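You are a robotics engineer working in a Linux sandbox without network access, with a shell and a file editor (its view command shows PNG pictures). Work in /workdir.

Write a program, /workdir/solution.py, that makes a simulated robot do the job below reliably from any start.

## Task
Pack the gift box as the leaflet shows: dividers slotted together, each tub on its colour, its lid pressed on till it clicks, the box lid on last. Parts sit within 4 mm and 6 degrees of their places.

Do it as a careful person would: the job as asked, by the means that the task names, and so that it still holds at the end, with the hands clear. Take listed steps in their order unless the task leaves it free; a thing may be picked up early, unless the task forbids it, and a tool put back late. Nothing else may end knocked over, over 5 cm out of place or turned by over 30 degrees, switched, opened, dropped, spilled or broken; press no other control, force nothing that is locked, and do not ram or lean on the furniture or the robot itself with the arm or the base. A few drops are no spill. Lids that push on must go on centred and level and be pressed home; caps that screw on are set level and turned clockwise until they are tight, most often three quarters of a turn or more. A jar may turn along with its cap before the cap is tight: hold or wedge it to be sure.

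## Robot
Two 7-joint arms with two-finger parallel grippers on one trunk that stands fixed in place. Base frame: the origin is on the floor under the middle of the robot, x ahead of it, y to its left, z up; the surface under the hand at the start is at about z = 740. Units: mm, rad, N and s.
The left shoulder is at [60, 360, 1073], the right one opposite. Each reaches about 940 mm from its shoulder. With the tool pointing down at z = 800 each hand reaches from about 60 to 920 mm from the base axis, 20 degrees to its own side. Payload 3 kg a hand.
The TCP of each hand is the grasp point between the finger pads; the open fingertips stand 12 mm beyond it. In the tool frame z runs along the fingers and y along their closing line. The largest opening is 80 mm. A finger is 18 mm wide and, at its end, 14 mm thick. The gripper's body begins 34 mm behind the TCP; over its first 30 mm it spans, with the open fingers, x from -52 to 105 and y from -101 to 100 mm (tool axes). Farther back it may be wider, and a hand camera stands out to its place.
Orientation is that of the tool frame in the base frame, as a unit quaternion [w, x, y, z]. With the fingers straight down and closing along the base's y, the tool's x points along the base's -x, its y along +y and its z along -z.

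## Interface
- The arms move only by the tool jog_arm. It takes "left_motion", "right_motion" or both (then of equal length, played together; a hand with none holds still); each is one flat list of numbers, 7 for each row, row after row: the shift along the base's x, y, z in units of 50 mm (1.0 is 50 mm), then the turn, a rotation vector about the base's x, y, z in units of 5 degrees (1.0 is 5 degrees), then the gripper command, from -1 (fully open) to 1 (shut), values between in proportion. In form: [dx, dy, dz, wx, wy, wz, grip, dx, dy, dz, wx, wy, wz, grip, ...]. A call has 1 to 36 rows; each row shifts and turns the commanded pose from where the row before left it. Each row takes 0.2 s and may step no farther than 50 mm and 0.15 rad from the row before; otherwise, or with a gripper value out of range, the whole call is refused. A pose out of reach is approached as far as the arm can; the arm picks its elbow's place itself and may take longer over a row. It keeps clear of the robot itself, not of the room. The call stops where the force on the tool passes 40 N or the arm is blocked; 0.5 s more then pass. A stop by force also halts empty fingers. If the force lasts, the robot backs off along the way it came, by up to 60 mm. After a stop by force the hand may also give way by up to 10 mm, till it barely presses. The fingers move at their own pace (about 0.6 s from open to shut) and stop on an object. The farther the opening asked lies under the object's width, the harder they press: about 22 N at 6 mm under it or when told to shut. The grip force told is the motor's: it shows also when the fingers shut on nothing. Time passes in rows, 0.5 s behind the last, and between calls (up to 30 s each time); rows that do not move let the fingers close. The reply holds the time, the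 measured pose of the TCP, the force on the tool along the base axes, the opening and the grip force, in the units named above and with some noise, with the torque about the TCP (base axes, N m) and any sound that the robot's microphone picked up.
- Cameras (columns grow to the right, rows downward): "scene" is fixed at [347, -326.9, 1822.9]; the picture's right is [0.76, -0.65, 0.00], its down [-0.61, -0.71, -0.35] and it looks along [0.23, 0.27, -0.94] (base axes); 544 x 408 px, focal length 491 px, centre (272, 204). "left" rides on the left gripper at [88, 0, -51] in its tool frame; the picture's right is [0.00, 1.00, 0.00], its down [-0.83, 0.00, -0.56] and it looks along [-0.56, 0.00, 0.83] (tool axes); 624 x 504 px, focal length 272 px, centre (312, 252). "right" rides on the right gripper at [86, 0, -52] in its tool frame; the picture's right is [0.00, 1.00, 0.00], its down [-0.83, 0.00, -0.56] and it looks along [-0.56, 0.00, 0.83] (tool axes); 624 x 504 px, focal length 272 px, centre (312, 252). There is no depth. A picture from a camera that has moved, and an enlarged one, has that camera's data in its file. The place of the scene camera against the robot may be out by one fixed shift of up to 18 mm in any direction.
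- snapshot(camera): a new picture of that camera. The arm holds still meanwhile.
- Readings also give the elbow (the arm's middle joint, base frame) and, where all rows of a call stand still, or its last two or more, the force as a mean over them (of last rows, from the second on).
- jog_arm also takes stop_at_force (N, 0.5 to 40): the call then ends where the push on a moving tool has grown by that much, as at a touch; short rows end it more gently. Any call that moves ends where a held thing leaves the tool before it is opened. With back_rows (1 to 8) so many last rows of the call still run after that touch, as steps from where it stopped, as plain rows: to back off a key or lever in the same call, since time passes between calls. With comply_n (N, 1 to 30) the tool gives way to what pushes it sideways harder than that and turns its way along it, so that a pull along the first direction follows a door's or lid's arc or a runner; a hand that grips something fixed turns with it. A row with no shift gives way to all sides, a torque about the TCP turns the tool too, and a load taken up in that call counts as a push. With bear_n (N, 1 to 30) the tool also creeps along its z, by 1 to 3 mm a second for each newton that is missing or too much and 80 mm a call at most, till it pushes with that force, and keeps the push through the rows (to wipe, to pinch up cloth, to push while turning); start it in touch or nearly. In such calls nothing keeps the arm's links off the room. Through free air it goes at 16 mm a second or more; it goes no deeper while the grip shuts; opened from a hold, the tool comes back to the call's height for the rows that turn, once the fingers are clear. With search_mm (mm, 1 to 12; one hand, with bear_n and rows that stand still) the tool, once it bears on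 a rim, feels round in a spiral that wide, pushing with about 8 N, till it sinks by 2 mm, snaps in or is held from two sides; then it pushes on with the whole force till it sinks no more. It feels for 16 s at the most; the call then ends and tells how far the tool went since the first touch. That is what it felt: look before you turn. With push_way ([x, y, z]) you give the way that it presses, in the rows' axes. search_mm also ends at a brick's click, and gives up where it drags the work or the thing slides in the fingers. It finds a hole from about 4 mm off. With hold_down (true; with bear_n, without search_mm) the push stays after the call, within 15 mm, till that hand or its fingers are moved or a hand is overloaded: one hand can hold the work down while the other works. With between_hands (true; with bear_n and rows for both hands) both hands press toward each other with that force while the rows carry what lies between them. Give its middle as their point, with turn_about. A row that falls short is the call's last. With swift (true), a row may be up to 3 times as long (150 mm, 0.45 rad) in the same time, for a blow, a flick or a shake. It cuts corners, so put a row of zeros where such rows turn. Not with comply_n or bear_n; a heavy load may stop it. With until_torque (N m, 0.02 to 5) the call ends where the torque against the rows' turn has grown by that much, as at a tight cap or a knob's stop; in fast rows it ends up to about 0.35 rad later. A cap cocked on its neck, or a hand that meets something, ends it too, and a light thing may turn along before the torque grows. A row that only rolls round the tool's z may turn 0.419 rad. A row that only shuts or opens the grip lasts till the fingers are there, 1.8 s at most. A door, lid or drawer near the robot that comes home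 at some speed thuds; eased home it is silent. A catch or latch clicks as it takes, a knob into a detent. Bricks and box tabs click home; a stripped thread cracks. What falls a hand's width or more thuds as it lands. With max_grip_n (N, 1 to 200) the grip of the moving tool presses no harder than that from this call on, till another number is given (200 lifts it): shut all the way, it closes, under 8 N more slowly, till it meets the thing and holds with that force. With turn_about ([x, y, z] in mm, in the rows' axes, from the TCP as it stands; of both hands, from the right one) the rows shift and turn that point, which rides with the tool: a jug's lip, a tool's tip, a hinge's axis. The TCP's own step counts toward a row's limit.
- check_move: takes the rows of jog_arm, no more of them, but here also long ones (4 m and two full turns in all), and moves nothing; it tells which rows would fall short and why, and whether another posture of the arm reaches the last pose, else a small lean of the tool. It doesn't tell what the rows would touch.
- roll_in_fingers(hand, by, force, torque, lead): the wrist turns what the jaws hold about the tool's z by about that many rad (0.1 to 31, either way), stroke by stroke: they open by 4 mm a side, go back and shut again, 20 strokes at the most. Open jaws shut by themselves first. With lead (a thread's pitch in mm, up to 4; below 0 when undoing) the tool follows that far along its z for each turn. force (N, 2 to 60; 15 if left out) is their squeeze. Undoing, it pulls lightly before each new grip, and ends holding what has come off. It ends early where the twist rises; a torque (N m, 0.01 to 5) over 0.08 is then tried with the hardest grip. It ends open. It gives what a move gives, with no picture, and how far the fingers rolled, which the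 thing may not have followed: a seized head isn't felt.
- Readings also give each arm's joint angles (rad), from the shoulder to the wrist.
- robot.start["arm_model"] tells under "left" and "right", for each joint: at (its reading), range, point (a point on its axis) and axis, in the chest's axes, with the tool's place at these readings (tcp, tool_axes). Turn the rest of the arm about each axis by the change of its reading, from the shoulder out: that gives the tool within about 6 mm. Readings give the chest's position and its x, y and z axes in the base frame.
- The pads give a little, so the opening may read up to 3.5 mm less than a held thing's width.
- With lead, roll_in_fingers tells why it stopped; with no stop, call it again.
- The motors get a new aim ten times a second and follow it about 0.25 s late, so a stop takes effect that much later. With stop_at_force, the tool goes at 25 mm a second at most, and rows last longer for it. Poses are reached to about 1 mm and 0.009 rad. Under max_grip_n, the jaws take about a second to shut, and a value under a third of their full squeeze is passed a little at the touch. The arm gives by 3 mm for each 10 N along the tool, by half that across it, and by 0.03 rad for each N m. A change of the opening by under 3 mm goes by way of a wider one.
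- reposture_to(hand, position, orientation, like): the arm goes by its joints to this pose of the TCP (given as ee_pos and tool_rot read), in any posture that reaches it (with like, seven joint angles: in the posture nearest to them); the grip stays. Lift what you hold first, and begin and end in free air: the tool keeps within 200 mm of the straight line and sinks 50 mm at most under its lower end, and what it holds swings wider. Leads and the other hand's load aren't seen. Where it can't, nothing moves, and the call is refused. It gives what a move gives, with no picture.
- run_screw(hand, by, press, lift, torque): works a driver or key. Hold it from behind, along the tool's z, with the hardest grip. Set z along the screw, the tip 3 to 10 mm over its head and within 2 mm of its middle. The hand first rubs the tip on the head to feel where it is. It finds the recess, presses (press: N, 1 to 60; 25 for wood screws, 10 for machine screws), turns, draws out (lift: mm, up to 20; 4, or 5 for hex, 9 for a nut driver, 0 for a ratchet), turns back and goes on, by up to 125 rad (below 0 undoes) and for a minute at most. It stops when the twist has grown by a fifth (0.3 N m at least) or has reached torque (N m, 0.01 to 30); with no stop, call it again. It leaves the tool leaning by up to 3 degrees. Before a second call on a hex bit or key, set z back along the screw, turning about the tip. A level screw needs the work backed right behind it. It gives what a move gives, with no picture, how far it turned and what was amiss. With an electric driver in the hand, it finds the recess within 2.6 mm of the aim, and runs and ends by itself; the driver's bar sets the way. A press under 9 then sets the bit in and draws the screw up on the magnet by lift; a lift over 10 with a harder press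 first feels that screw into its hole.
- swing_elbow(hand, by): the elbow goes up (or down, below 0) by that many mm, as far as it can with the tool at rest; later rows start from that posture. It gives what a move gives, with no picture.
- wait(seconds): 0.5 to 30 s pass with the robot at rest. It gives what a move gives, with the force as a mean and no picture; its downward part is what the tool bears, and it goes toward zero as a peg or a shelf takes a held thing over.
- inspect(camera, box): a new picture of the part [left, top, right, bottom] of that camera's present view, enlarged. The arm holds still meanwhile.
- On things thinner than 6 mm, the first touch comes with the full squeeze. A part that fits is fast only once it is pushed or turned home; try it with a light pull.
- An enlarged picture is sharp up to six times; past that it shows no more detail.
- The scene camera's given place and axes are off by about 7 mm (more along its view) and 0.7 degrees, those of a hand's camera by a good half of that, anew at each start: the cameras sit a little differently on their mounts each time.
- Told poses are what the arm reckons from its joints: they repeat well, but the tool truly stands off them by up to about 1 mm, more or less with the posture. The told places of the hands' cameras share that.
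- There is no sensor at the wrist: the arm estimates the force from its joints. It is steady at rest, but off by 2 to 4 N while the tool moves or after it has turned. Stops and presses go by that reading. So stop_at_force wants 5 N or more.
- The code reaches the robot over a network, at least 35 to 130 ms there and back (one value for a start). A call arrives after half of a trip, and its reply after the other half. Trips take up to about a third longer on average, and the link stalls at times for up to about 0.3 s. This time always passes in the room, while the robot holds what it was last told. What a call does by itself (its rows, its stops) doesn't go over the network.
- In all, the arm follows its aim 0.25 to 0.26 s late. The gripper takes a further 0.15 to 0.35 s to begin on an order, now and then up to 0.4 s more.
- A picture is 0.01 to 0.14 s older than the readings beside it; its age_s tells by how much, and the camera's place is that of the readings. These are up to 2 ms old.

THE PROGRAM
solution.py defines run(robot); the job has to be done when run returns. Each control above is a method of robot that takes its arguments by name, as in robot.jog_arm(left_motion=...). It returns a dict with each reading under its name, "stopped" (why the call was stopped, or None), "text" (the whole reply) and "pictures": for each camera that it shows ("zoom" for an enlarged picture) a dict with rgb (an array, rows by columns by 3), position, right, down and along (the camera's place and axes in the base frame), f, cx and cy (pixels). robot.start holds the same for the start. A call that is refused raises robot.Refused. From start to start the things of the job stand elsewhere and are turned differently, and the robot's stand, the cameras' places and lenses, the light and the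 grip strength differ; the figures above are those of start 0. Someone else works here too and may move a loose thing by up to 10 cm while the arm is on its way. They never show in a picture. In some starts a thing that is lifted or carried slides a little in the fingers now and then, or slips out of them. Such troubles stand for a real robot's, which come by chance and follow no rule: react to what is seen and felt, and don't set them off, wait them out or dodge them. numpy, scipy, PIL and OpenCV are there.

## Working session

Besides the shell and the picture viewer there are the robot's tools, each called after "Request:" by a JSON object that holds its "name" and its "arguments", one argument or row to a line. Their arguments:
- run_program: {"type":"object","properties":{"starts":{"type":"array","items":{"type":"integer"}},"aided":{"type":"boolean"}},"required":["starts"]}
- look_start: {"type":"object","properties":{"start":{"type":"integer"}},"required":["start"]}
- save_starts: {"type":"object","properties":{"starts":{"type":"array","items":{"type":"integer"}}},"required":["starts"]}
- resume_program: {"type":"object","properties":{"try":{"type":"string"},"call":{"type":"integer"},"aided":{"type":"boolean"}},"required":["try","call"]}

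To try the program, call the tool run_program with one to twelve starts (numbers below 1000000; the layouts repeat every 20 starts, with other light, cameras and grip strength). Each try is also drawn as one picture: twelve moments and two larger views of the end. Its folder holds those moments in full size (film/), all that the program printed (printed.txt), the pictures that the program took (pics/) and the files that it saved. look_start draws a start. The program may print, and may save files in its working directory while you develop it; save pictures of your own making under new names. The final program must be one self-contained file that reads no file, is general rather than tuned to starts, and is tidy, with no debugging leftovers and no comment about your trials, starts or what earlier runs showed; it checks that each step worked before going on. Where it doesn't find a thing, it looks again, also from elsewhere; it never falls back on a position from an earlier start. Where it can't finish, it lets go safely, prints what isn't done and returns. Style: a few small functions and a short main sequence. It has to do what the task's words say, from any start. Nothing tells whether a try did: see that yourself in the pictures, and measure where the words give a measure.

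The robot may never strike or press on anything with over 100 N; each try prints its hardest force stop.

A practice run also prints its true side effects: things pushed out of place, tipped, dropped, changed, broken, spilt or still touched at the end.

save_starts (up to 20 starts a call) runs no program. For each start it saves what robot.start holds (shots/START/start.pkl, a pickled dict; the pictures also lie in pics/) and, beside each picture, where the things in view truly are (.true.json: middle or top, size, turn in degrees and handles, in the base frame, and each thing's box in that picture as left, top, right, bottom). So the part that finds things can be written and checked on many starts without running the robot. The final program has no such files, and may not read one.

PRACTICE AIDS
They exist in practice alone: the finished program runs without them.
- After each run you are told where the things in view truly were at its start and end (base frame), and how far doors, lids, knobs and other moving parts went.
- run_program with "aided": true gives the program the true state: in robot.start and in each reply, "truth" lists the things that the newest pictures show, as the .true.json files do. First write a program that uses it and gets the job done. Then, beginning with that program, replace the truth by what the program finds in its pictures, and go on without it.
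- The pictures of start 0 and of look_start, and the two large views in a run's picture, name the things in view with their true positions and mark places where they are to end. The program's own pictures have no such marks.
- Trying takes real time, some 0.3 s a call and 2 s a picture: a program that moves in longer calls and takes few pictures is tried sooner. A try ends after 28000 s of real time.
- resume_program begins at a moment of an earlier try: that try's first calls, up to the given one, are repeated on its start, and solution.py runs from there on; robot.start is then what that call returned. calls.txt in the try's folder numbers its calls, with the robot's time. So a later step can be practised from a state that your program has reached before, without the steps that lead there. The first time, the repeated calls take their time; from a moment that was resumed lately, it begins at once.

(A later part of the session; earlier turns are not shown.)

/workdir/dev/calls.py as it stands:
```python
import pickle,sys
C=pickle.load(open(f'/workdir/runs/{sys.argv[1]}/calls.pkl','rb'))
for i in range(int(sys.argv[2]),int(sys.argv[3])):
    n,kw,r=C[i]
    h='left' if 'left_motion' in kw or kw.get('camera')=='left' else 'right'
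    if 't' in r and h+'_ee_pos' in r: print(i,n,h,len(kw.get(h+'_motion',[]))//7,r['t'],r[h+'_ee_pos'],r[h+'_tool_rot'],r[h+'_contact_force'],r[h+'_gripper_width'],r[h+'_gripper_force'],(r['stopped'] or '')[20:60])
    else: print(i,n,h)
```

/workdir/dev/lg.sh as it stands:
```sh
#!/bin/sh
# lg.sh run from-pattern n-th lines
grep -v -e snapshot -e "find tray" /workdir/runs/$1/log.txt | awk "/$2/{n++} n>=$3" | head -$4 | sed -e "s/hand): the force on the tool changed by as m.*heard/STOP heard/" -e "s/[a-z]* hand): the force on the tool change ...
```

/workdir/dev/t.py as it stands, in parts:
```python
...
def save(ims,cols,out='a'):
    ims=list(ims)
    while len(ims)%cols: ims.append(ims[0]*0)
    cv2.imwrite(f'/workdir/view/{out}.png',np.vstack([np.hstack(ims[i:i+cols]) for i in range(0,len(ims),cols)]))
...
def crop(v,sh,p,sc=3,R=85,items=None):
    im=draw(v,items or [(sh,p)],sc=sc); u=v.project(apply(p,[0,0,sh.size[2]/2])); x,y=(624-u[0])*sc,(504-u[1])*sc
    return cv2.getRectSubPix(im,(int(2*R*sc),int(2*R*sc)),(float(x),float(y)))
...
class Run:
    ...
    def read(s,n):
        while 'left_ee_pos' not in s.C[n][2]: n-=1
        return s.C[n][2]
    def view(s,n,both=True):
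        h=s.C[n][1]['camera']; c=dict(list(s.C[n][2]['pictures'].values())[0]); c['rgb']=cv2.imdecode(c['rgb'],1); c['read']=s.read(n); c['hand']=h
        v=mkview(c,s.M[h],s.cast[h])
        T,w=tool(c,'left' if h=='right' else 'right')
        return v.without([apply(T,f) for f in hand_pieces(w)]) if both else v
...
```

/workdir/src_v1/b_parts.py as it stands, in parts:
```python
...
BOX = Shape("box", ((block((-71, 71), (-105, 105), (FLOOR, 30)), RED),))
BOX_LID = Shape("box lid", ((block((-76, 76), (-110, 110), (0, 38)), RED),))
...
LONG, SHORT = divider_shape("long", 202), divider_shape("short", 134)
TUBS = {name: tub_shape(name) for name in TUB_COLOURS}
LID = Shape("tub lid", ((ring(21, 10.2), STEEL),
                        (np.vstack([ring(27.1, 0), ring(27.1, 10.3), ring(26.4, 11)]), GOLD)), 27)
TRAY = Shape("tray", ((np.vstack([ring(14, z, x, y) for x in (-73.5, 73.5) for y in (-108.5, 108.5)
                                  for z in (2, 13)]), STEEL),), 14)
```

Request:
{"name": "run_program", "arguments": {
  "starts": [0,1,4,5,6,7,8,9],
  "aided": true
}}

```text
start 0: the program ran to its end; ended at 692 s after 350 calls; force stops 0; side effects: none; picture: runs/013_start0/film.png
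truly, at the start (base frame, mm): gift box middle [578.0, -20.0, 755.0], turned -90.0 degrees; long divider middle [714.0, 265.0, 761.0], turned -84.0 degrees; short divider middle [680.0, 262.0, 761.0], turned -84.0 degrees; short divider middle [646.0, 259.0, 761.0], turned -84.0 degrees; cashew tub middle [466.0, 260.0, 765.0], turned -85.0 degrees; almond tub middle [437.0, -82.0, 761.0], turned 24.0 degrees; pistachio tub middle [539.0, 343.0, 765.0], turned -45.0 degrees; raisin tub middle [541.0, 172.0, 765.0], turned -76.0 degrees; date tub middle [454.0, 338.0, 765.0], turned -99.0 degrees; walnut tub middle [433.0, 25.0, 761.0], turned 58.0 degrees; gift box lid middle [728.0, -320.0, 767.0], turned -100.0 degrees; tub lid middle [553.0, -203.0, 750.0], turned 68.0 degrees; tub lid middle [557.0, -289.0, 750.0], turned 95.0 degrees; tub lid middle [563.0, -365.0, 750.0], turned 95.0 degrees; tub lid middle [477.0, -295.0, 750.0], turned 95.0 degrees; tub lid middle [483.0, -371.0, 750.0], turned 95.0 degrees
truly, at the end (base frame, mm): gift box middle [578.0, -20.0, 755.0], turned -90.0 degrees; gift box lid middle [578.0, -21.0, 783.0], turned -90.0 degrees; tub tray middle [505.0, 263.0, 746.0], turned -85.0 degrees; lid tray middle [517.0, -292.0, 746.0], turned -85.0 degrees; card holder middle [680.0, 262.0, 748.0], turned -85.0 degrees
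The gift box is packed.

start 1: the program ran to its end; ended at 805 s after 462 calls; force stops 0; side effects: none; picture: runs/013_start1/film.png
truly, at the start (base frame, mm): gift box middle [557.0, -15.0, 755.0], turned -84.0 degrees; long divider middle [713.0, 262.0, 761.0], turned -89.0 degrees; short divider middle [679.0, 261.0, 761.0], turned -89.0 degrees; short divider middle [645.0, 261.0, 761.0], turned -89.0 degrees; cashew tub middle [473.0, 250.0, 765.0], turned -90.0 degrees; almond tub middle [422.0, 5.0, 761.0], turned -49.0 degrees; pistachio tub middle [553.0, 326.0, 765.0], turned -50.0 degrees; raisin tub middle [500.0, 165.0, 765.0], turned 176.0 degrees; date tub middle [553.0, 250.0, 765.0], turned -10.0 degrees; walnut tub middle [451.0, 401.0, 761.0], turned -73.0 degrees; gift box lid middle [705.0, -320.0, 767.0], turned -90.0 degrees; tub lid middle [552.0, -213.0, 750.0], turned 90.0 degrees; tub lid middle [552.0, -289.0, 750.0], turned 90.0 degrees; tub lid middle [552.0, -365.0, 750.0], turned 90.0 degrees; tub lid middle [472.0, -214.0, 750.0], turned 90.0 degrees; tub lid middle [472.0, -290.0, 750.0], turned 90.0 degrees
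truly, at the end (base frame, mm): gift box middle [554.0, 0.0, 755.0], turned -87.0 degrees; gift box lid middle [553.0, 1.0, 783.0], turned -87.0 degrees; lid tray middle [512.0, -290.0, 746.0], turned -90.0 degrees; tub tray middle [513.0, 250.0, 746.0], turned -90.0 degrees; card holder middle [678.0, 261.0, 748.0], turned -90.0 degrees
Setback: the short divider does not stay in its place
Setback: the short divider does not stay in its place
The gift box is packed.

start 4: the program ran to its end; ended at 717 s after 417 calls; force stops 0; side effects: none; picture: runs/013_start4/film.png
truly, at the start (base frame, mm): gift box middle [528.0, -70.0, 755.0], turned -90.0 degrees; long divider middle [658.0, 208.0, 761.0], turned -86.0 degrees; short divider middle [624.0, 205.0, 761.0], turned -86.0 degrees; short divider middle [591.0, 203.0, 761.0], turned -86.0 degrees; cashew tub middle [398.0, -106.0, 761.0], turned -153.0 degrees; almond tub middle [336.0, -9.0, 761.0], turned -35.0 degrees; pistachio tub middle [466.0, 363.0, 761.0], turned 27.0 degrees; raisin tub middle [495.0, 223.0, 765.0], turned -4.0 degrees; date tub middle [509.0, 120.0, 765.0], turned 141.0 degrees; walnut tub middle [424.0, 107.0, 765.0], turned -125.0 degrees; gift box lid middle [650.0, -346.0, 767.0], turned -86.0 degrees; tub lid middle [503.0, -264.0, 750.0], turned 90.0 degrees; tub lid middle [503.0, -340.0, 750.0], turned 90.0 degrees; tub lid middle [493.0, -415.0, 750.0], turned 12.0 degrees; tub lid middle [423.0, -264.0, 750.0], turned 90.0 degrees; tub lid middle [423.0, -340.0, 750.0], turned 90.0 degrees
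truly, at the end (base frame, mm): gift box middle [525.0, -72.0, 755.0], turned -88.0 degrees; gift box lid middle [524.0, -71.0, 783.0], turned -88.0 degrees; tub tray middle [463.0, 200.0, 746.0], turned -90.0 degrees; lid tray middle [463.0, -340.0, 746.0], turned -90.0 degrees; card holder middle [624.0, 205.0, 748.0], turned -86.0 degrees
The gift box is packed.

start 5: the program ran to its end; ended at 168 s after 85 calls; force stops 0; side effects: none; picture: runs/013_start5/film.png
truly, at the start (base frame, mm): gift box middle [628.0, -20.0, 755.0], turned -90.0 degrees; long divider middle [759.0, 267.0, 761.0], turned -86.0 degrees; short divider middle [725.0, 264.0, 761.0], turned -86.0 degrees; short divider middle [691.0, 262.0, 761.0], turned -86.0 degrees; cashew tub middle [523.0, 250.0, 765.0], turned -90.0 degrees; almond tub middle [507.0, 330.0, 765.0], turned 137.0 degrees; pistachio tub middle [610.0, 402.0, 761.0], turned 165.0 degrees; raisin tub middle [490.0, 71.0, 761.0], turned 104.0 degrees; date tub middle [603.0, 250.0, 765.0], turned -10.0 degrees; walnut tub middle [493.0, 417.0, 761.0], turned -168.0 degrees; gift box lid middle [750.0, -303.0, 767.0], turned -89.0 degrees; tub lid middle [603.0, -214.0, 750.0], turned 90.0 degrees; tub lid middle [603.0, -290.0, 750.0], turned 90.0 degrees; tub lid middle [603.0, -366.0, 750.0], turned 90.0 degrees; tub lid middle [523.0, -214.0, 750.0], turned 90.0 degrees; tub lid middle [523.0, -290.0, 750.0], turned 90.0 degrees
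truly, at the end (base frame, mm): gift box middle [628.0, -20.0, 755.0], turned -90.0 degrees; long divider middle [746.0, 245.0, 761.0], turned -86.0 degrees; short divider middle [725.0, 265.0, 761.0], turned -86.0 degrees; short divider middle [691.0, 262.0, 761.0], turned -86.0 degrees; cashew tub middle [523.0, 250.0, 765.0], turned -90.0 degrees; almond tub middle [507.0, 330.0, 765.0], turned 137.0 degrees; pistachio tub middle [610.0, 402.0, 761.0], turned 165.0 degrees; raisin tub middle [490.0, 71.0, 761.0], turned 104.0 degrees; date tub middle [603.0, 250.0, 765.0], turned -10.0 degrees; walnut tub middle [493.0, 417.0, 761.0], turned -168.0 degrees; gift box lid middle [750.0, -303.0, 767.0], turned -89.0 degrees; tub lid middle [603.0, -214.0, 750.0], turned 90.0 degrees; tub lid middle [603.0, -290.0, 750.0], turned 90.0 degrees; tub lid middle [603.0, -366.0, 750.0], turned 90.0 degrees; tub lid middle [523.0, -214.0, 750.0], turned 90.0 degrees; tub lid middle [523.0, -290.0, 750.0], turned 90.0 degrees
Setback: the box is not to be seen
Setback: the box is not to be seen
Setback: the left hand was stopped: stopped in row 8 (left hand): the held thing left the tool; the commanded pose is now the measured one
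Setback: the fingers met something beside the long divider
Setback: the fingers met something beside the long divider
Setback: the fingers met something beside the long divider
Setback: the fingers met something beside the long divider
Setback: the fingers met something beside the long divider
Not done: long divider, short divider, short divider, tub, tub, tub, tub, tub, tub, lid on the pistachio tub, lid on the walnut tub, lid on the almond tub, lid on the date tub, lid on the cashew tub, lid on the raisin tub, box lid

start 6: the program ran to its end; ended at 733 s after 417 calls; force stops 0; side effects: none; picture: runs/013_start6/film.png
truly, at the start (base frame, mm): gift box middle [610.0, -107.0, 755.0], turned -91.0 degrees; long divider middle [758.0, 184.0, 761.0], turned -86.0 degrees; short divider middle [724.0, 181.0, 761.0], turned -86.0 degrees; short divider middle [690.0, 178.0, 761.0], turned -86.0 degrees; cashew tub middle [525.0, 318.0, 761.0], turned 134.0 degrees; almond tub middle [479.0, -17.0, 761.0], turned 113.0 degrees; pistachio tub middle [603.0, 226.0, 765.0], turned -50.0 degrees; raisin tub middle [444.0, -139.0, 761.0], turned -56.0 degrees; date tub middle [603.0, 150.0, 765.0], turned -10.0 degrees; walnut tub middle [506.0, 79.0, 765.0], turned 6.0 degrees; gift box lid middle [759.0, -420.0, 767.0], turned -87.0 degrees; tub lid middle [603.0, -314.0, 750.0], turned 90.0 degrees; tub lid middle [603.0, -390.0, 750.0], turned 90.0 degrees; tub lid middle [603.0, -466.0, 750.0], turned 90.0 degrees; tub lid middle [523.0, -314.0, 750.0], turned 90.0 degrees; tub lid middle [523.0, -390.0, 750.0], turned 90.0 degrees
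truly, at the end (base frame, mm): gift box middle [615.0, -98.0, 755.0], turned -91.0 degrees; gift box lid middle [614.0, -98.0, 783.0], turned -91.0 degrees; lid tray middle [563.0, -390.0, 746.0], turned -90.0 degrees; tub tray middle [563.0, 150.0, 746.0], turned -90.0 degrees; card holder middle [723.0, 181.0, 748.0], turned -86.0 degrees
Setback: no tub lid is to be seen
Setback: no tub lid is to be seen
Setback: no tub lid is to be seen
Setback: no tub lid is to be seen
The gift box is packed.

start 7: the program ran to its end; ended at 575 s after 314 calls; force stops 0; side effects: none; picture: runs/013_start7/film.png
truly, at the start (base frame, mm): gift box middle [671.0, -32.0, 755.0], turned -90.0 degrees; long divider middle [821.0, 275.0, 761.0], turned -89.0 degrees; short divider middle [787.0, 275.0, 761.0], turned -89.0 degrees; short divider middle [753.0, 275.0, 761.0], turned -89.0 degrees; cashew tub middle [570.0, 302.0, 765.0], turned 79.0 degrees; almond tub middle [551.0, 64.0, 761.0], turned 8.0 degrees; pistachio tub middle [653.0, 326.0, 765.0], turned -50.0 degrees; raisin tub middle [573.0, 174.0, 765.0], turned -30.0 degrees; date tub middle [664.0, 185.0, 765.0], turned -147.0 degrees; walnut tub middle [664.0, 418.0, 761.0], turned -119.0 degrees; gift box lid middle [836.0, -343.0, 767.0], turned -102.0 degrees; tub lid middle [653.0, -214.0, 750.0], turned 90.0 degrees; tub lid middle [653.0, -290.0, 750.0], turned 90.0 degrees; tub lid middle [653.0, -366.0, 750.0], turned 90.0 degrees; tub lid middle [573.0, -214.0, 750.0], turned 90.0 degrees; tub lid middle [573.0, -290.0, 750.0], turned 90.0 degrees
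truly, at the end (base frame, mm): gift box middle [672.0, -35.0, 755.0], turned -89.0 degrees; gift box lid middle [671.0, -35.0, 783.0], turned -89.0 degrees; tub tray middle [613.0, 250.0, 746.0], turned -90.0 degrees; lid tray middle [613.0, -290.0, 746.0], turned -90.0 degrees; card holder middle [790.0, 275.0, 748.0], turned -91.0 degrees
The gift box is packed.

start 8: the program ran to its end; ended at 701 s after 377 calls; force stops 0; side effects: none; picture: runs/013_start8/film.png
truly, at the start (base frame, mm): gift box middle [631.0, -27.0, 755.0], turned -89.0 degrees; long divider middle [767.0, 250.0, 761.0], turned -90.0 degrees; short divider middle [733.0, 250.0, 761.0], turned -90.0 degrees; short divider middle [699.0, 250.0, 761.0], turned -90.0 degrees; cashew tub middle [501.0, 282.0, 765.0], turned 38.0 degrees; almond tub middle [547.0, 168.0, 765.0], turned 26.0 degrees; pistachio tub middle [611.0, 411.0, 761.0], turned -104.0 degrees; raisin tub middle [490.0, 16.0, 761.0], turned 147.0 degrees; date tub middle [607.0, 268.0, 765.0], turned -94.0 degrees; walnut tub middle [507.0, 413.0, 761.0], turned -3.0 degrees; gift box lid middle [793.0, -332.0, 767.0], turned -71.0 degrees; tub lid middle [603.0, -197.0, 750.0], turned -53.0 degrees; tub lid middle [603.0, -290.0, 750.0], turned 90.0 degrees; tub lid middle [603.0, -366.0, 750.0], turned 90.0 degrees; tub lid middle [523.0, -214.0, 750.0], turned 90.0 degrees; tub lid middle [523.0, -290.0, 750.0], turned 90.0 degrees
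truly, at the end (base frame, mm): gift box middle [632.0, -23.0, 755.0], turned -89.0 degrees; long divider middle [632.0, -23.0, 757.0], turned -89.0 degrees; short divider middle [631.0, 11.0, 757.0], turned 1.0 degrees; short divider middle [633.0, -57.0, 757.0], turned 1.0 degrees; cashew tub middle [664.0, 45.0, 765.0], turned 39.0 degrees; almond tub middle [666.0, -23.0, 765.0], turned 28.0 degrees; pistachio tub middle [667.0, -90.0, 765.0], turned -103.0 degrees; raisin tub middle [596.0, 43.0, 765.0], turned 148.0 degrees; date tub middle [597.0, -25.0, 765.0], turned -93.0 degrees; walnut tub middle [600.0, -92.0, 765.0], turned -1.0 degrees; gift box lid middle [793.0, -332.0, 767.0], turned -71.0 degrees; tub lid middle [584.0, -152.0, 763.0], turned 57.0 degrees; tub lid middle [597.0, -25.0, 784.0], turned 101.0 degrees; tub lid middle [600.0, -92.0, 784.0], turned 91.0 degrees; tub lid middle [664.0, 45.0, 784.0], turned 91.0 degrees; tub lid middle [666.0, -23.0, 784.0], turned 101.0 degrees
Setback: the short divider is not where it was
Setback: no tub lid is to be seen
Setback: no tub lid is to be seen
Setback: the fingers missed the tub lid
Setback: no tub lid is to be seen
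Setback: no tub lid is to be seen
Setback: the fingers missed the tub lid
Setback: no tub lid is to be seen
Setback: the tub lid slipped out
Setback: the tub lid is not where it was
Not done: lid on the raisin tub, box lid

start 9: the program ran to its end; ended at 326 s after 196 calls; force stops 0; side effects: none; picture: runs/013_start9/film.png
truly, at the start (base frame, mm): gift box middle [660.0, -22.0, 755.0], turned -85.0 degrees; long divider middle [817.0, 250.0, 761.0], turned -90.0 degrees; short divider middle [783.0, 250.0, 761.0], turned -90.0 degrees; short divider middle [749.0, 250.0, 761.0], turned -90.0 degrees; cashew tub middle [573.0, 250.0, 765.0], turned -90.0 degrees; almond tub middle [653.0, 174.0, 765.0], turned -70.0 degrees; pistachio tub middle [594.0, 321.0, 765.0], turned -14.0 degrees; raisin tub middle [573.0, 174.0, 765.0], turned -30.0 degrees; date tub middle [532.0, 8.0, 761.0], turned -17.0 degrees; walnut tub middle [692.0, 410.0, 761.0], turned -160.0 degrees; gift box lid middle [815.0, -289.0, 767.0], turned -90.0 degrees; tub lid middle [653.0, -214.0, 750.0], turned 93.0 degrees; tub lid middle [657.0, -290.0, 750.0], turned 93.0 degrees; tub lid middle [662.0, -366.0, 750.0], turned 93.0 degrees; tub lid middle [573.0, -219.0, 750.0], turned 93.0 degrees; tub lid middle [577.0, -295.0, 750.0], turned 93.0 degrees
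truly, at the end (base frame, mm): gift box middle [659.0, -19.0, 755.0], turned -86.0 degrees; long divider middle [659.0, -18.0, 757.0], turned -86.0 degrees; short divider middle [657.0, 15.0, 757.0], turned 4.0 degrees; short divider middle [661.0, -53.0, 757.0], turned 4.0 degrees; cashew tub middle [573.0, 250.0, 765.0], turned -90.0 degrees; almond tub middle [653.0, 174.0, 765.0], turned -70.0 degrees; pistachio tub middle [594.0, 321.0, 765.0], turned -14.0 degrees; raisin tub middle [573.0, 174.0, 765.0], turned -30.0 degrees; date tub middle [532.0, 8.0, 761.0], turned -17.0 degrees; walnut tub middle [692.0, 410.0, 761.0], turned -160.0 degrees; gift box lid middle [815.0, -289.0, 767.0], turned -90.0 degrees; tub lid middle [653.0, -214.0, 750.0], turned 93.0 degrees; tub lid middle [657.0, -290.0, 750.0], turned 93.0 degrees; tub lid middle [662.0, -366.0, 750.0], turned 93.0 degrees; tub lid middle [573.0, -219.0, 750.0], turned 93.0 degrees; tub lid middle [577.0, -295.0, 750.0], turned 93.0 degrees
Setback: the short divider does not lie still
Setback: the short divider does not lie still
Setback: the short divider does not lie still
Setback: the short divider does not lie still
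Setback: the short divider does not lie still
Setback: the short divider does not lie still
Not done: short divider, tub, tub, tub, tub, tub, tub, lid on the pistachio tub, lid on the walnut tub, lid on the almond tub, lid on the date tub, lid on the cashew tub, lid on the raisin tub, box lid
```

```bash
cd /workdir && cut -c1-200 runs/013_start5/log.txt | sed 's/  */ /g' | head -60; python dev/calls.py 013_start5 28 48
```

```text
== get_ready call 0
 #4 snapshot {'camera': 'left'}
!! SETBACK the box is not to be seen
 #7 snapshot {'camera': 'left'}
!! SETBACK the box is not to be seen
 #10 snapshot {'camera': 'left'}
 find box [624. -17. -0.]
 #13 snapshot {'camera': 'right'}
 fit calibrate box m=0.79 at [629.2 -16.3 744.4] h=0.1 tilt=0.7 moved [ 0. -0.1 0.6] err [1.1 3.5 4.4] dyaw 0.1 ttilt 0 0.1s
 #15 snapshot {'camera': 'right'}
 fit calibrate box m=0.81 at [626.3 -16.8 744.3] h=0.1 tilt=0.8 moved [-0.1 0.3 0.8] err [-1.7 3. 4.3] dyaw 0.1 ttilt 0 0.1s
 #17 snapshot {'camera': 'right'}
 fit calibrate box m=0.81 at [624.9 -17.5 744. ] h=-0.1 tilt=0.7 moved [-0.1 0.4 0.6] err [-3.1 2.3 4. ] dyaw -0.1 ttilt 0 0.1s
 mount -1.5 -1.69 3.41 0.339 -0.36 -0.017 box [628. -19.4 740. ] -0.19 err [0. 0.6 0. ] dyaw -0.2 ttilt 0
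 #20 snapshot {'camera': 'left'}
 fit calibrate box m=0.84 at [627.3 -20. 737.4] h=0.0 tilt=0.7 moved [-0. -0.1 0.5] err [-0.7 -0.2 -2.6] dyaw 0.0 ttilt 0 0.1s
 #22 snapshot {'camera': 'left'}
 fit calibrate box m=0.85 at [627. -19.1 737.9] h=0.0 tilt=0.9 moved [-0.3 -0.2 1.6] err [-1. 0.7 -2.1] dyaw 0.0 ttilt 0 0.1s
 #24 snapshot {'camera': 'left'}
 fit calibrate box m=0.83 at [627. -17.7 737.8] h=-0.1 tilt=0.7 moved [-0.7 -0. 3.2] err [-1. 2.1 -2.2] dyaw -0.1 ttilt 0 0.1s
 mount 2.3 -0.03 -1.89 -0.443 -0.288 -0.191 box [628.1 -19. 740. ] -0.03 err [0.1 1. 0. ] dyaw -0.0 ttilt 0
== pack_divider long divider call 24
 #26 snapshot {'camera': 'left'}
 find long divider [757. 268. -86.]
 pick long divider [756.7 268. 747.7] yaw -86 lean 0.0
 #28 snapshot {'camera': 'left'}
 fit sight long divider m=0.79 at [758.6 267.2 747.7] h=-86.3 tilt=0.0 moved [0.9 1.8 0. ] err [-0.4 0.2 -0.3] dyaw -0.3 ttilt 0 0.0s
 settle x1 [ 0.1 0.42 0.44 0.01 -0.32 -0.12] goal [754. 338. 792.7]
 #30 t=59.8 left [753.6, 337.9, 770.9] F [0.4, 0.4, -1.7] w 19.7 {'stop_at_force': 8} 
 #33 t=64.8 left [669.6, 170.7, 831.0] F [0.3, -1.6, -1.0] w 0.0 {} ft hand): the held thing left the tool; the comman
!! SETBACK the left hand was stopped: stopped in row 8 (left hand): the held thing left the tool; the commanded pose is now the measured one
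 #37 snapshot {'camera': 'left'}
 fit fitted box m=0.69 at [627.9 -19.4 739.9] h=0.0 tilt=0.0 moved [-0.1 -0.4 -0.1] err [-0.1 0.6 -0.1] dyaw 0.0 ttilt 0 0.0s
 #39 snapshot {'camera': 'left'}
 find long divider [746. 246. -86.] [745. 275. -87.] [694. 229. -86.] [749. 206. -86.]
 pick long divider [746.5 245.6 748.3] yaw -86 lean 0.0
 #41 snapshot {'camera': 'left'}
 fit sight long divider m=0.82 at [746.2 246.2 748.3] h=-86.7 tilt=0.0 moved [-0.6 -0.3 0. ] err [0.2 1.2 0.3] dyaw -0.7 ttilt 0 0.0s
 settle x1 [ 0.02 0.26 0.81 -0.16 -0. 0.34] goal [742. 317.1 793.3]
 #43 t=84.3 left [743.4, 317.1, 786.1] F [2.4, -0.5, 0.9] w 20.6 {'stop_at_force': 8} ft hand): the force on the tool changed by as much
!! SETBACK the fingers met something beside the long divider
 #47 snapshot {'camera': 'left'}
 fit fitted box m=0.68 at [628.3 -19.4 739.8] h=-0.0 tilt=0.0 moved [ 0.3 0. -0.1] err [ 0.3 0.6 -0.2] dyaw -0.0 ttilt 0 0.0s
 #49 snapshot {'camera': 'left'}
 find long divider [744. 246. -86.]
 pick long divider [744.5 246.2 747.7] yaw -86 lean 0.0
 #51 snapshot {'camera': 'left'}
 fit sight long divider m=0.80 at [746.5 245.6 747.7] h=-86.6 tilt=0.0 moved [0.6 2. 0. ] err [ 0.5 0.6 -0.3] dyaw -0.6 ttilt 0 0.0s
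 settle x1 [-0.43 0.61 0.32 0.08 0.08 0.01] goal [742.3 316.5 792.7]
 #53 t=103.5 left [743.4, 316.0, 786.1] F [-1.1, 0.9, 1.1] w 19.9 {'stop_at_force': 8} ft hand): the force on the tool changed by as much
!! SETBACK the fingers met something beside the long divider
 #57 snapshot {'camera': 'left'}
 fit fitted box m=0.72 at [628.3 -19.6 739.6] h=0.1 tilt=0.0 moved [ 0. -0.2 -0.1] err [ 0.3 0.4 -0.4] dyaw 0.1 ttilt 0 0.0s
 #59 snapshot {'camera': 'left'}
 find long divider [747. 246. -87.]
 pick long divider [747. 245.7 748.2] yaw -87 lean 0.0
 #61 snapshot {'camera': 'left'}
 fit sight long divider m=0.77 at [746.5 245.7 748.2] h=-86.7 tilt=0.0 moved [-0. -0.6 -0. ] err [0.5 0.7 0.2] dyaw -0.7 ttilt 0 0.0s
 settle x1 [ 0.35 0.46 0.39 -0.16 -0. -0.07] goal [742.4 316.6 793.2]
 #63 t=123.0 left [743.0, 316.2, 785.9] F [0.5, -1.2, 2.3] w 20.4 {'stop_at_force': 8} ft hand): the force on the tool changed by as much
28 snapshot left
29 jog_arm left 4 57.2 [753.9, 337.6, 792.3] [-0.002, 0.683, 0.73, -0.002] [-0.2, 0.8, 0.5] 19.7 0.0 
30 jog_arm left 10 59.8 [753.6, 337.9, 770.9] [0.002, 0.683, 0.73, -0.001] [0.4, 0.4, -1.7] 19.7 0.0 
31 jog_arm left 3 61.3 [753.6, 338.0, 770.9] [0.002, 0.683, 0.73, -0.001] [0.4, 0.4, -1.9] 1.9 35.3 
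32 jog_arm left 4 62.6 [754.0, 337.3, 833.0] [0.003, 0.683, 0.73, -0.001] [1.2, -0.5, -2.4] 1.9 35.1 
33 jog_arm left 13 64.8 [669.6, 170.7, 831.0] [0.003, 0.698, 0.716, 0.003] [0.3, -1.6, -1.0] 0.0 27.4 ft hand): the held thing left the tool; 
34 jog_arm left 3 65.9 [670.7, 174.8, 839.5] [0.002, 0.696, 0.718, 0.003] [0.7, 0.5, -2.4] 0.0 26.9 
35 jog_arm left 20 70.5 [567.7, 361.4, 1000.0] [0.002, 0.003, 1.0, -0.002] [-0.8, -0.2, -1.2] 0.0 27.6 
36 jog_arm left 10 73.0 [518.4, 150.8, 1059.3] [-0.047, -0.003, 0.999, 0.002] [1.5, -0.8, -2.0] 80.0 0.0 
37 snapshot left
38 jog_arm left 11 75.9 [718.1, 310.8, 970.1] [-0.042, -0.001, 0.999, 0.001] [0.9, 0.8, -1.8] 80.0 0.1 
39 snapshot left
40 jog_arm left 20 80.9 [721.5, 315.2, 834.2] [-0.001, 0.684, 0.729, 0.0] [1.2, -1.3, -2.2] 20.6 0.1 
41 snapshot left
42 jog_arm left 4 82.3 [742.0, 316.8, 792.5] [-0.001, 0.688, 0.725, 0.001] [-0.6, 0.6, -1.8] 20.6 0.1 
43 jog_arm left 10 84.3 [743.4, 317.1, 786.1] [-0.001, 0.688, 0.726, 0.0] [2.4, -0.5, 0.9] 20.6 0.0 ft hand): the force on the tool changed 
44 jog_arm left 4 85.6 [742.7, 317.3, 839.1] [0.001, 0.686, 0.728, -0.001] [1.1, -1.3, 0.3] 20.6 0.0 
45 jog_arm left 20 90.2 [568.1, 361.0, 1000.3] [0.0, 0.001, 1.0, -0.001] [1.4, 0.6, 0.7] 20.6 0.1 
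46 jog_arm left 10 92.7 [517.0, 150.0, 1060.3] [-0.044, -0.002, 0.999, 0.001] [2.8, 0.3, 0.7] 79.6 0.1 
47 snapshot left
```

View /workdir/runs/013_start5/film.png

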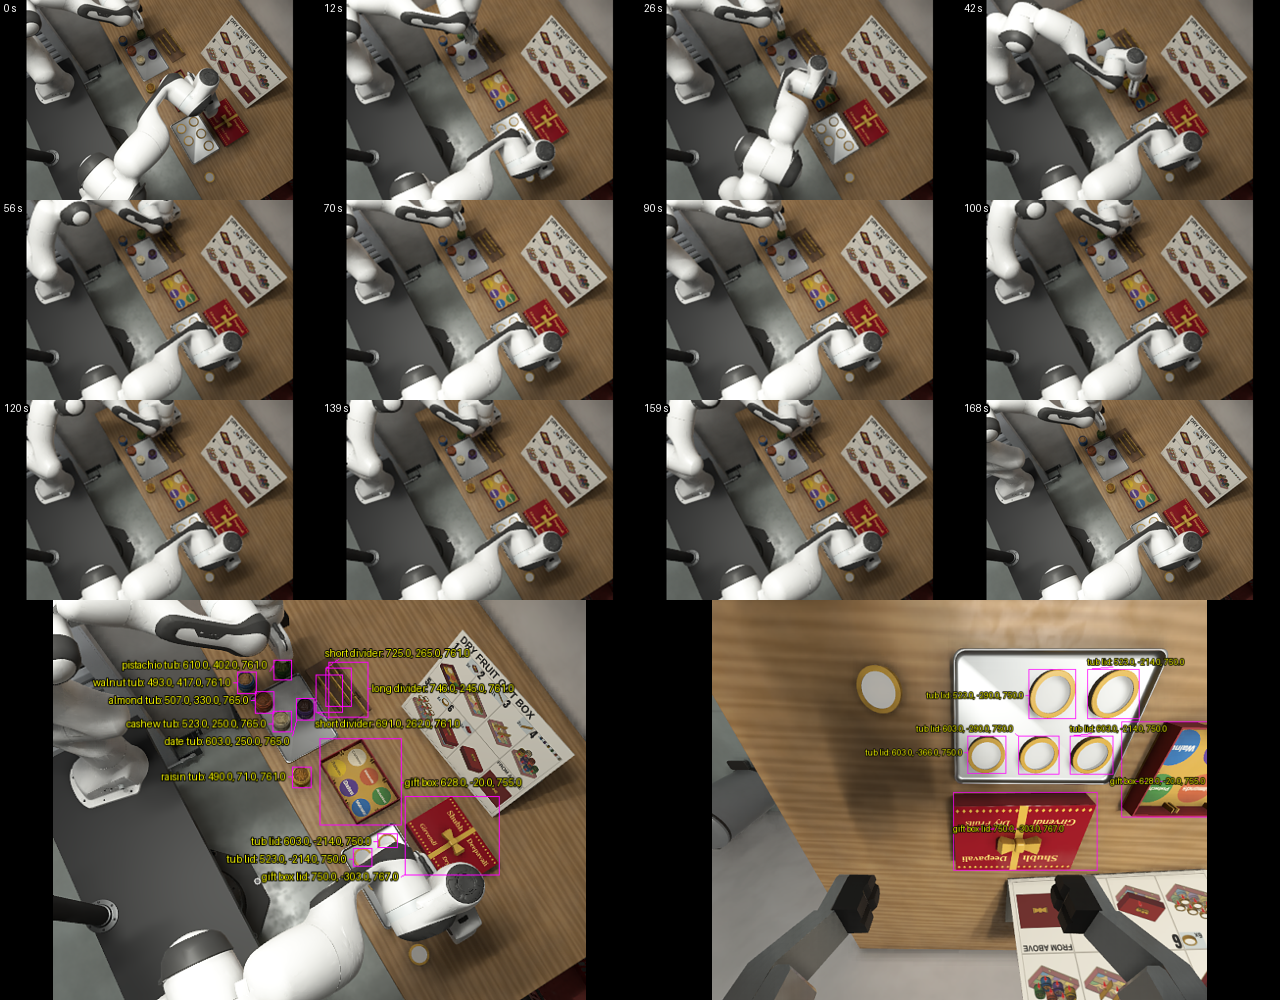

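```bash
cd /workdir && cat > dev/sb.sh <<'E'
#!/bin/sh
# sb.sh run before after maxlines : context of setbacks
grep -v -e "find tray" -e "settle x1" /workdir/runs/$1/log.txt | sed -e "s/[a-z]* hand): the force on the tool changed by as.*heard/STOP heard/" -e "s/[a-z]* hand): the force on the tool changed by as.*/STOP/" -e "s/{'stop_at_force': /f/" -e "s/snapshot {'camera': /S/" -e 's/  */ /g' -e 's/\[ /[/g' -e 's/ ttilt 0//' | grep -B$2 -A$3 -e "^!!" | head -$4 | cut -c1-150
E
chmod +x dev/sb.sh; dev/lg.sh 013_start1 "== pack_divider" 2 45 | grep -v "settle x1"; echo; dev/sb.sh 013_start9 8 0 12
```

```text
== pack_divider short divider call 38
 find short divider [678. 261. -90.] [644. 261. -90.] [644. 234. -90.] [644. 287. -90.]
 pick short divider [678.3 261.1 748.3] yaw -90 lean 0.0
 fit sight short divider m=0.72 at [678.7 260.7 748.3] h=-90.0 tilt=0.0 moved [0.4 0.4 0. ] err [-0.3 -0.3 0.3] dyaw -1.0 ttilt 0 0.0s
 #45 t=91.6 left [679.2, 295.9, 771.8] F [0.4, -0.8, -0.2] w 19.5 f8} 
 fit as_held short divider m=0.67 at [563. -69.7 803.9] h=5.9 tilt=1.2 moved [ 0.5 -0.4 -1.3] err [-0.2 0.2 -0.1] dyaw -0.1 ttilt 0 0.0s
 fit fitted box m=0.74 at [556.5 -15.5 739.7] h=5.7 tilt=0.0 moved [-0.2 0.1 0. ] err [-0.5 -0.5 -0.3] dyaw -0.3 ttilt 0 0.0s
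 #53 t=110.5 left [525.3, -52.9, 767.5] F [-0.3, 2.0, 4.0] w 2.1 f7} 
== confirm call 55
 fit fitted box m=0.72 at [556.4 -15.4 739.8] h=5.7 tilt=0.0 moved [0. 0.1 0.1] err [-0.6 -0.4 -0.2] dyaw -0.3 ttilt 0 0.0s
 fit confirm short divider m=0.53 at [563.1 -44.9 740.6] h=5.6 tilt=1.4 moved [ 3.7 4.1 -3.2] err [ 3.4 3.9 -3.4] dyaw -0.4 ttilt 0 0.9s
 pick short divider [563.1 -44.9 740.6] yaw 6 lean 0.0
 fit sight short divider m=0.53 at [565.2 -48.5 740.6] h=5.1 tilt=0.0 moved [ 1.8 -3.8 0. ] err [ 5.2 0.5 -3.4] dyaw -0.9 ttilt 0 0.2s
 fit sight short divider m=0.56 at [572. -44.6 740.6] h=5.5 tilt=0.0 moved [7.1 3.3 0. ] err [12. 4.4 -3.4] dyaw -0.5 ttilt 0 0.2s
 fit sight short divider m=0.44 at [569.5 -45.3 740.6] h=5.4 tilt=0.0 moved [-2.5 -0.4 -0. ] err [ 9.5 3.7 -3.4] dyaw -0.6 ttilt 0 0.1s
 #67 t=126.5 left [535.0, -49.0, 762.8] F [1.3, 1.1, -0.3] w 20.2 f8} 
 fit as_held short divider m=0.71 at [552.9 -70.4 809.6] h=5.7 tilt=1.6 moved [-8.8 -0.8 3.9] err [-0.5 -0.5 -0.4] dyaw -0.3 ttilt 1 0.0s
 fit fitted box m=0.75 at [556.2 -12.1 740. ] h=5.3 tilt=0.0 moved [0.1 3.3 0.1] err [-0.8 -0.1 -0. ] dyaw 0.3 ttilt 0 0.0s
 settle x2 [-0.45 -0.66 -0.24 -0.1 -0.12 0.23] goal [533.9 -47.7 796. ]
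 #76 t=139.0 left [533.9, -47.8, 762.8] F [-0.8, 0.0, 0.3] w 2.2 f7} STOP
 fit fitted box m=0.76 at [555.1 -11.7 739.9] h=5.4 tilt=0.0 moved [-1. 0.5 -0.1] err [-0.9 0.3 -0.1] dyaw -0.6 ttilt 0 0.0s
 fit confirm short divider m=0.48 at [562. -41. 739.9] h=5.6 tilt=1.0 moved [ 4.1 4.4 -3.9] err [ 3.2 4. -4.1] dyaw -0.4 ttilt 0 0.9s
 pick short divider [562. -41. 739.9] yaw 6 lean 0.0
 fit sight short divider m=0.43 at [570.9 -40.7 739.9] h=5.4 tilt=0.0 moved [ 8.9 -0.6 0. ] err [11.9 4.3 -4.1] dyaw -0.6 ttilt 0 0.2s
 fit sight short divider m=0.45 at [568.3 -41. 739.9] h=5.5 tilt=0.0 moved [-2.6 -0.1 -0. ] err [ 9.3 4. -4.1] dyaw -0.5 ttilt 0 0.2s
 #88 t=153.2 left [533.9, -44.9, 763.1] F [-0.4, -0.5, 1.2] w 20.2 f8} 
 fit as_held short divider m=0.73 at [551.4 -66.4 810.3] h=5.3 tilt=3.4 moved [-9.1 -0.1 3.7] err [ 0.6 -0.5 -1.7] dyaw 0.3 ttilt 0 0.0s
 fit fitted box m=0.65 at [554.7 -8.4 739.9] h=5.4 tilt=0.0 moved [-0.1 3.3 0. ] err [-0.3 -0.4 -0.1] dyaw -0.6 ttilt 0 0.0s
 #96 t=164.4 left [533.5, -45.4, 761.6] F [-1.9, 1.8, 3.4] w 2.2 f7} 
 fit fitted box m=0.73 at [554.3 -8.7 739.9] h=5.1 tilt=0.0 moved [-0.4 -0.2 0.1] err [-0.7 0.3 -0.1] dyaw 0.1 ttilt 0 0.0s
 fit confirm short divider m=0.55 at [560.8 -38.3 740.5] h=5.1 tilt=1.4 moved [ 3.8 4.1 -3.5] err [ 3.1 4.6 -3.6] dyaw 0.1 ttilt 0 0.8s
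 pick short divider [560.8 -38.3 740.5] yaw 5 lean 0.0
 fit sight short divider m=0.50 at [563.1 -41.7 740.5] h=4.7 tilt=0.0 moved [ 2. -3.5 0. ] err [ 5.1 1.3 -3.5] dyaw -0.3 ttilt 0 0.2s
 fit sight short divider m=0.57 at [569.3 -38.1 740.5] h=5.0 tilt=0.0 moved [6.4 3.1 0. ] err [11.3 4.9 -3.5] dyaw -0.0 ttilt 0 0.2s
 fit sight short divider m=0.49 at [567.3 -38.8 740.5] h=4.9 tilt=0.0 moved [-2.1 -0.6 -0. ] err [ 9.3 4.2 -3.5] dyaw -0.1 ttilt 0 0.2s
 #110 t=180.1 left [532.2, -41.9, 763.8] F [-0.9, 1.4, 1.4] w 20.2 f8} 
 fit as_held short divider m=0.70 at [550.3 -63.5 808.1] h=5.3 tilt=2.2 moved [-8.3 0.2 2.5] err [-0.1 -0.5 -0.9] dyaw 0.3 ttilt 0 0.1s
 fit fitted box m=0.64 at [554. -5.6 739.8] h=5.0 tilt=0.0 moved [ 0. 3.1 -0.1] err [-1. -0.6 -0.2] dyaw 0.0 ttilt 0 0.0s
```

```bash
cd /workdir && dev/lg.sh 013_start9 "== pack_divider" 3 24 | grep -v "settle x1"; cat >> dev/t.py <<'E'
SH={s.name:s for s in [BOX,BOX_LID,LONG,SHORT,LID,TRAY,*TUBS.values()]} if 'b' in LOAD else {}
def fits_of(R,name):
    F=pickle.load(open(glob.glob(f'/workdir/runs/{name}*')[0]+'/fits.pkl','rb'))
    return F
def fviews(R,f):
    vs=[]
    for n,m in f['views']:
        v=R.view(n); v.clear=cv2.imdecode(m,0).astype(np.float32); v.n=n; vs.append(v)
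    return vs
E
cat > dev/t15.py <<'E'
LOAD='abc'; exec(open('/workdir/dev/t.py').read())
ims=[]
R=Run('013_start1'); F=fits_of(R,'013_start1')
f=[f for f in F if f['who']=='confirm'][1]
for v in fviews(R,f): ims.append(crop(v,SHORT,f['p'],sc=2.5,R=110))
R=Run('013_start9'); F=fits_of(R,'013_start9')
fs=[f for f in F if f['who']=='sight'][2:4]
for f in fs:
  for v in fviews(R,f): ims.append(crop(v,SHORT,f['p'],sc=2.5,R=110))
save(ims,2)
E
python dev/t15.py
```

```text
== pack_divider short divider call 59
 find short divider [782. 250. -90.] [782. 220. -90.] [783. 276. -91.]
 pick short divider [782.5 249.7 748.4] yaw -90 lean 0.0
 fit sight short divider m=0.81 at [782.3 249.3 748.4] h=-91.0 tilt=0.0 moved [ 0.4 -0.2 0. ] err [-0.7 -0.7 0.4] dyaw -1.0 ttilt 0 0.0s
 #66 t=130.8 left [782.5, 284.0, 771.4] F [0.8, 0.8, 0.2] w 19.9 f8} 
 fit as_held short divider m=0.65 at [657.5 -8.8 804.1] h=4.3 tilt=0.9 moved [-0. 0. -1.4] err [ 0.3 0.2 -0.9] dyaw 0.3 ttilt 0 0.0s
 fit fitted box m=0.77 at [658.6 -22.8 739.6] h=4.4 tilt=0.0 moved [-0.3 -0.3 0.1] err [-0.4 0.2 -0.4] dyaw -0.6 ttilt 0 0.0s
 #74 t=149.1 left [621.8, 8.6, 767.3] F [0.7, 1.3, 0.6] w 2.1 f7} STOP
== confirm call 76
 fit fitted box m=0.73 at [658.4 -22.6 739.4] h=4.5 tilt=0.0 moved [-0.1 0.2 -0.2] err [-0.6 -0.6 -0.6] dyaw -0.5 ttilt 0 0.0s
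 fit confirm short divider m=0.49 at [659.5 11.6 741.9] h=4.2 tilt=0.9 moved [ 3.8 -0.2 -1.5] err [ 3.6 0.7 -2.1] dyaw 0.2 ttilt 0 0.9s
 pick short divider [659.5 11.6 741.9] yaw 4 lean 0.0
 fit sight short divider m=0.56 at [667.3 16.4 741.9] h=4.2 tilt=0.0 moved [8.1 4.2 0. ] err [11.3 5.4 -2.1] dyaw 0.2 ttilt 0 0.2s
 fit sight short divider m=0.54 at [665.1 14.7 741.9] h=4.1 tilt=0.0 moved [-2.3 -1.5 0. ] err [ 9.1 3.7 -2.1] dyaw 0.1 ttilt 0 0.2s
 #86 t=162.8 left [630.6, 12.4, 764.4] F [-0.2, -1.5, -2.1] w 19.9 f8} 
 fit as_held short divider m=0.70 at [647.6 -9.6 806.9] h=4.4 tilt=1.0 moved [-9.1 -0.1 1.3] err [-0.6 -0.6 -1.1] dyaw 0.4 ttilt 0 0.1s
 fit fitted box m=0.76 at [658. -19.3 739.7] h=3.9 tilt=0.0 moved [-0.1 3.3 0.3] err [-1. -0.3 -0.3] dyaw -0.1 ttilt 0 0.0s
 #94 t=173.5 left [631.2, 13.2, 764.6] F [1.1, 0.9, 2.7] w 2.1 f7} STOP
 fit fitted box m=0.73 at [657.8 -18.6 739.6] h=3.8 tilt=0.0 moved [-0.2 0.7 -0.1] err [-1.2 0.4 -0.4] dyaw -0.2 ttilt 0 0.0s
 fit confirm short divider m=0.51 at [660. 15.8 740.6] h=3.7 tilt=1.1 moved [ 4.5 0. -3. ] err [ 2.9 1.1 -3.4] dyaw -0.3 ttilt 0 0.8s
```

View /workdir/view/a.png

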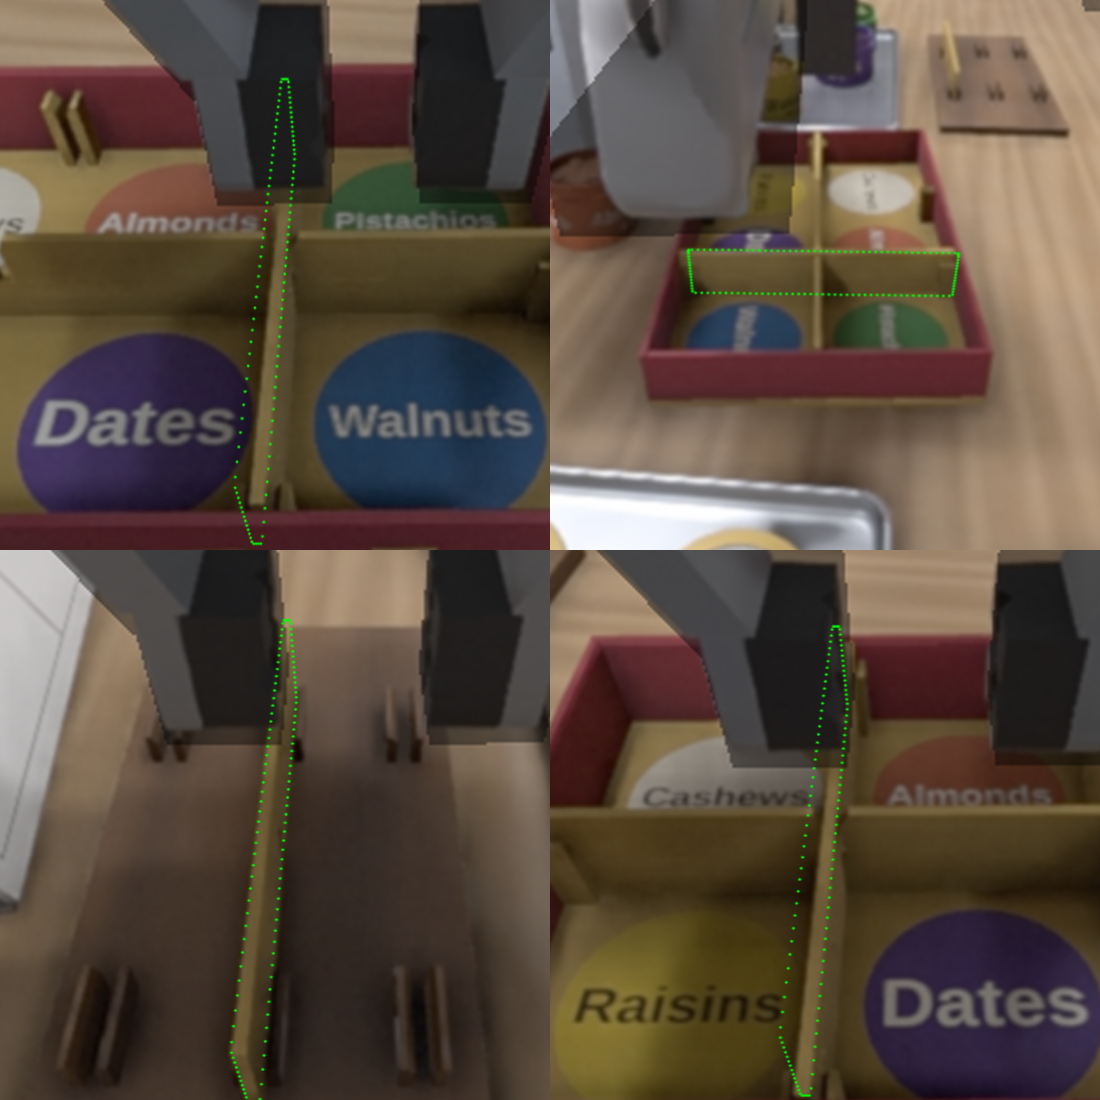

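```bash
cd /workdir && dev/sb.sh 013_start8 5 2 90 | cut -c1-135
```

```text
 fit fitted box m=0.63 at [631.6 -23.1 740. ] h=1.3 tilt=0.0 moved [0.6 0.1 0. ] err [-0.4 -0.1 0. ] dyaw 0.3 0.0s
 fit confirm short divider m=0.50 at [627.2 15. 738.5] h=1.1 tilt=0.6 moved [-3.5 3.9 -5.5] err [-3.8 3.8 -5.5] dyaw 0.1 0.8s
 pick short divider [627.2 15. 738.5] yaw 1 lean 0.0
 #104 S'left'}
 fit sight short divider m=0.36 at [625.5 11.8 738.5] h=0.9 tilt=0.0 moved [-1.8 -3.1 0. ] err [-5.5 0.8 -5.5] dyaw -0.1 0.1s
!! SETBACK the short divider is not where it was
 #109 S'left'}
 fit fitted box m=0.56 at [632. -23.6 740. ] h=1.4 tilt=0.0 moved [0.3 -0.6 -0. ] err [-0. -0.6 0. ] dyaw 0.4 0.1s
--
 fit fitted box m=0.79 at [631.3 -22.8 739.7] h=1.2 tilt=0.0 moved [0.2 -0.3 0.2] err [-0.7 0.2 -0.3] dyaw 0.2 0.0s
 fit confirm tub lid m=0.89 at [665.7 -22.8 778.8] h=46.2 tilt=0.9 moved [-0.1 -0.8 0.6] err [-1.2 0.3 0.3] 0.0s
== close_tub date call 265
 #267 S'right'}
 find box lid [793. -332. 19.]
!! SETBACK no tub lid is to be seen
 #270 S'left'}
 fit fitted box m=0.66 at [632.4 -24. 739.8] h=1.3 tilt=0.0 moved [1.1 -1.2 0. ] err [0.4 -1. -0.2] dyaw 0.3 0.0s
--
 fit fitted box m=0.75 at [631.4 -22.9 739.8] h=1.2 tilt=0.0 moved [0.2 -0.4 0. ] err [-0.6 0.1 -0.2] dyaw 0.2 0.0s
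 fit confirm tub lid m=0.90 at [596.5 -24.7 778.5] h=46.2 tilt=0.6 moved [-1.4 -0.1 0.2] err [-0.5 0.4 0. ] 0.1s
== close_tub cashew call 289
 #291 S'right'}
 find box lid [793. -332. 19.]
!! SETBACK no tub lid is to be seen
 #294 S'left'}
 fit fitted box m=0.65 at [632.4 -24. 739.8] h=1.3 tilt=0.0 moved [0.9 -1.1 0. ] err [0.4 -1. -0.2] dyaw 0.3 0.0s
--
 fit fitted box m=0.69 at [630.7 -22.5 739.7] h=1.2 tilt=0.0 moved [0.1 0. -0.1] err [-1.3 0.5 -0.3] dyaw 0.2 0.0s
 fit confirm tub lid m=0.84 at [662.8 45.6 778.5] h=46.2 tilt=0.8 moved [-0.8 -0.1 0.3] err [-1.2 0.6 -0. ] 0.0s
== close_tub raisin call 326
 #328 S'right'}
 find box lid [792. -332. 19.]
!! SETBACK no tub lid is to be seen
 #331 S'left'}
 fit fitted box m=0.67 at [632.1 -24.1 739.7] h=1.3 tilt=0.0 moved [1.4 -1.6 0. ] err [0.1 -1.1 -0.3] dyaw 0.3 0.0s
 #334 S'right'}
 find box lid [793. -333. 19.]
!! SETBACK no tub lid is to be seen
 #337 S'left'}
 fit fitted box m=0.69 at [632.3 -24.2 739.7] h=1.3 tilt=0.0 moved [0.2 -0.1 0. ] err [0.3 -1.2 -0.3] dyaw 0.3 0.0s
--
 #344 t=624.9 right [601.6, -197.7, 758.6] F [-0.8, -1.0, -1.1] w 61.0 f8} 
 #350 S'left'}
 fit fitted box m=0.67 at [632.6 -23.9 739.7] h=1.3 tilt=0.0 moved [0.4 0.2 -0. ] err [0.6 -0.9 -0.3] dyaw 0.3 0.0s
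 #353 S'right'}
 find box lid [792. -332. 19.]
!! SETBACK no tub lid is to be seen
 #356 S'left'}
 fit fitted box m=0.67 at [632.4 -23.7 739.7] h=1.3 tilt=0.0 moved [-0.2 0.2 -0. ] err [0.4 -0.7 -0.3] dyaw 0.3 0.0s
--
 pick tub lid [601.6 -200.4 744. ] yaw 0 lean 0.0
 #361 S'right'}
 fit sight tub lid m=0.91 at [601.4 -199.5 743.9] h=-0.0 tilt=0.0 moved [-0.2 0.8 -0.1] err [-0.6 0.5 -0.6] 0.0s
 #363 t=665.9 right [600.7, -199.4, 756.7] F [-0.9, 0.4, -0.8] w 61.0 f8} 
 #367 S'right'}
!! SETBACK the tub lid slipped out
 #370 S'left'}
 fit fitted box m=0.67 at [632.1 -23.9 739.7] h=1.3 tilt=0.0 moved [-0.4 -0.2 -0. ] err [0.1 -0.9 -0.3] dyaw 0.3 0.0s
 #373 S'right'}
 find tub lid [588. -147. -0.]
 find box lid [794. -332. 19.]
!! NUDGE [588.4 -146.9 740. ]
 #375 S'right'}
 fit sight tub lid m=0.39 at [583. -147.3 740. ] h=90.0 tilt=0.0 moved [-0.4 5.5 0. ] err [-1. 4.7 -17.5] ttilt 149 0.4s
!! SETBACK the tub lid is not where it was
real 909 calls 378
```

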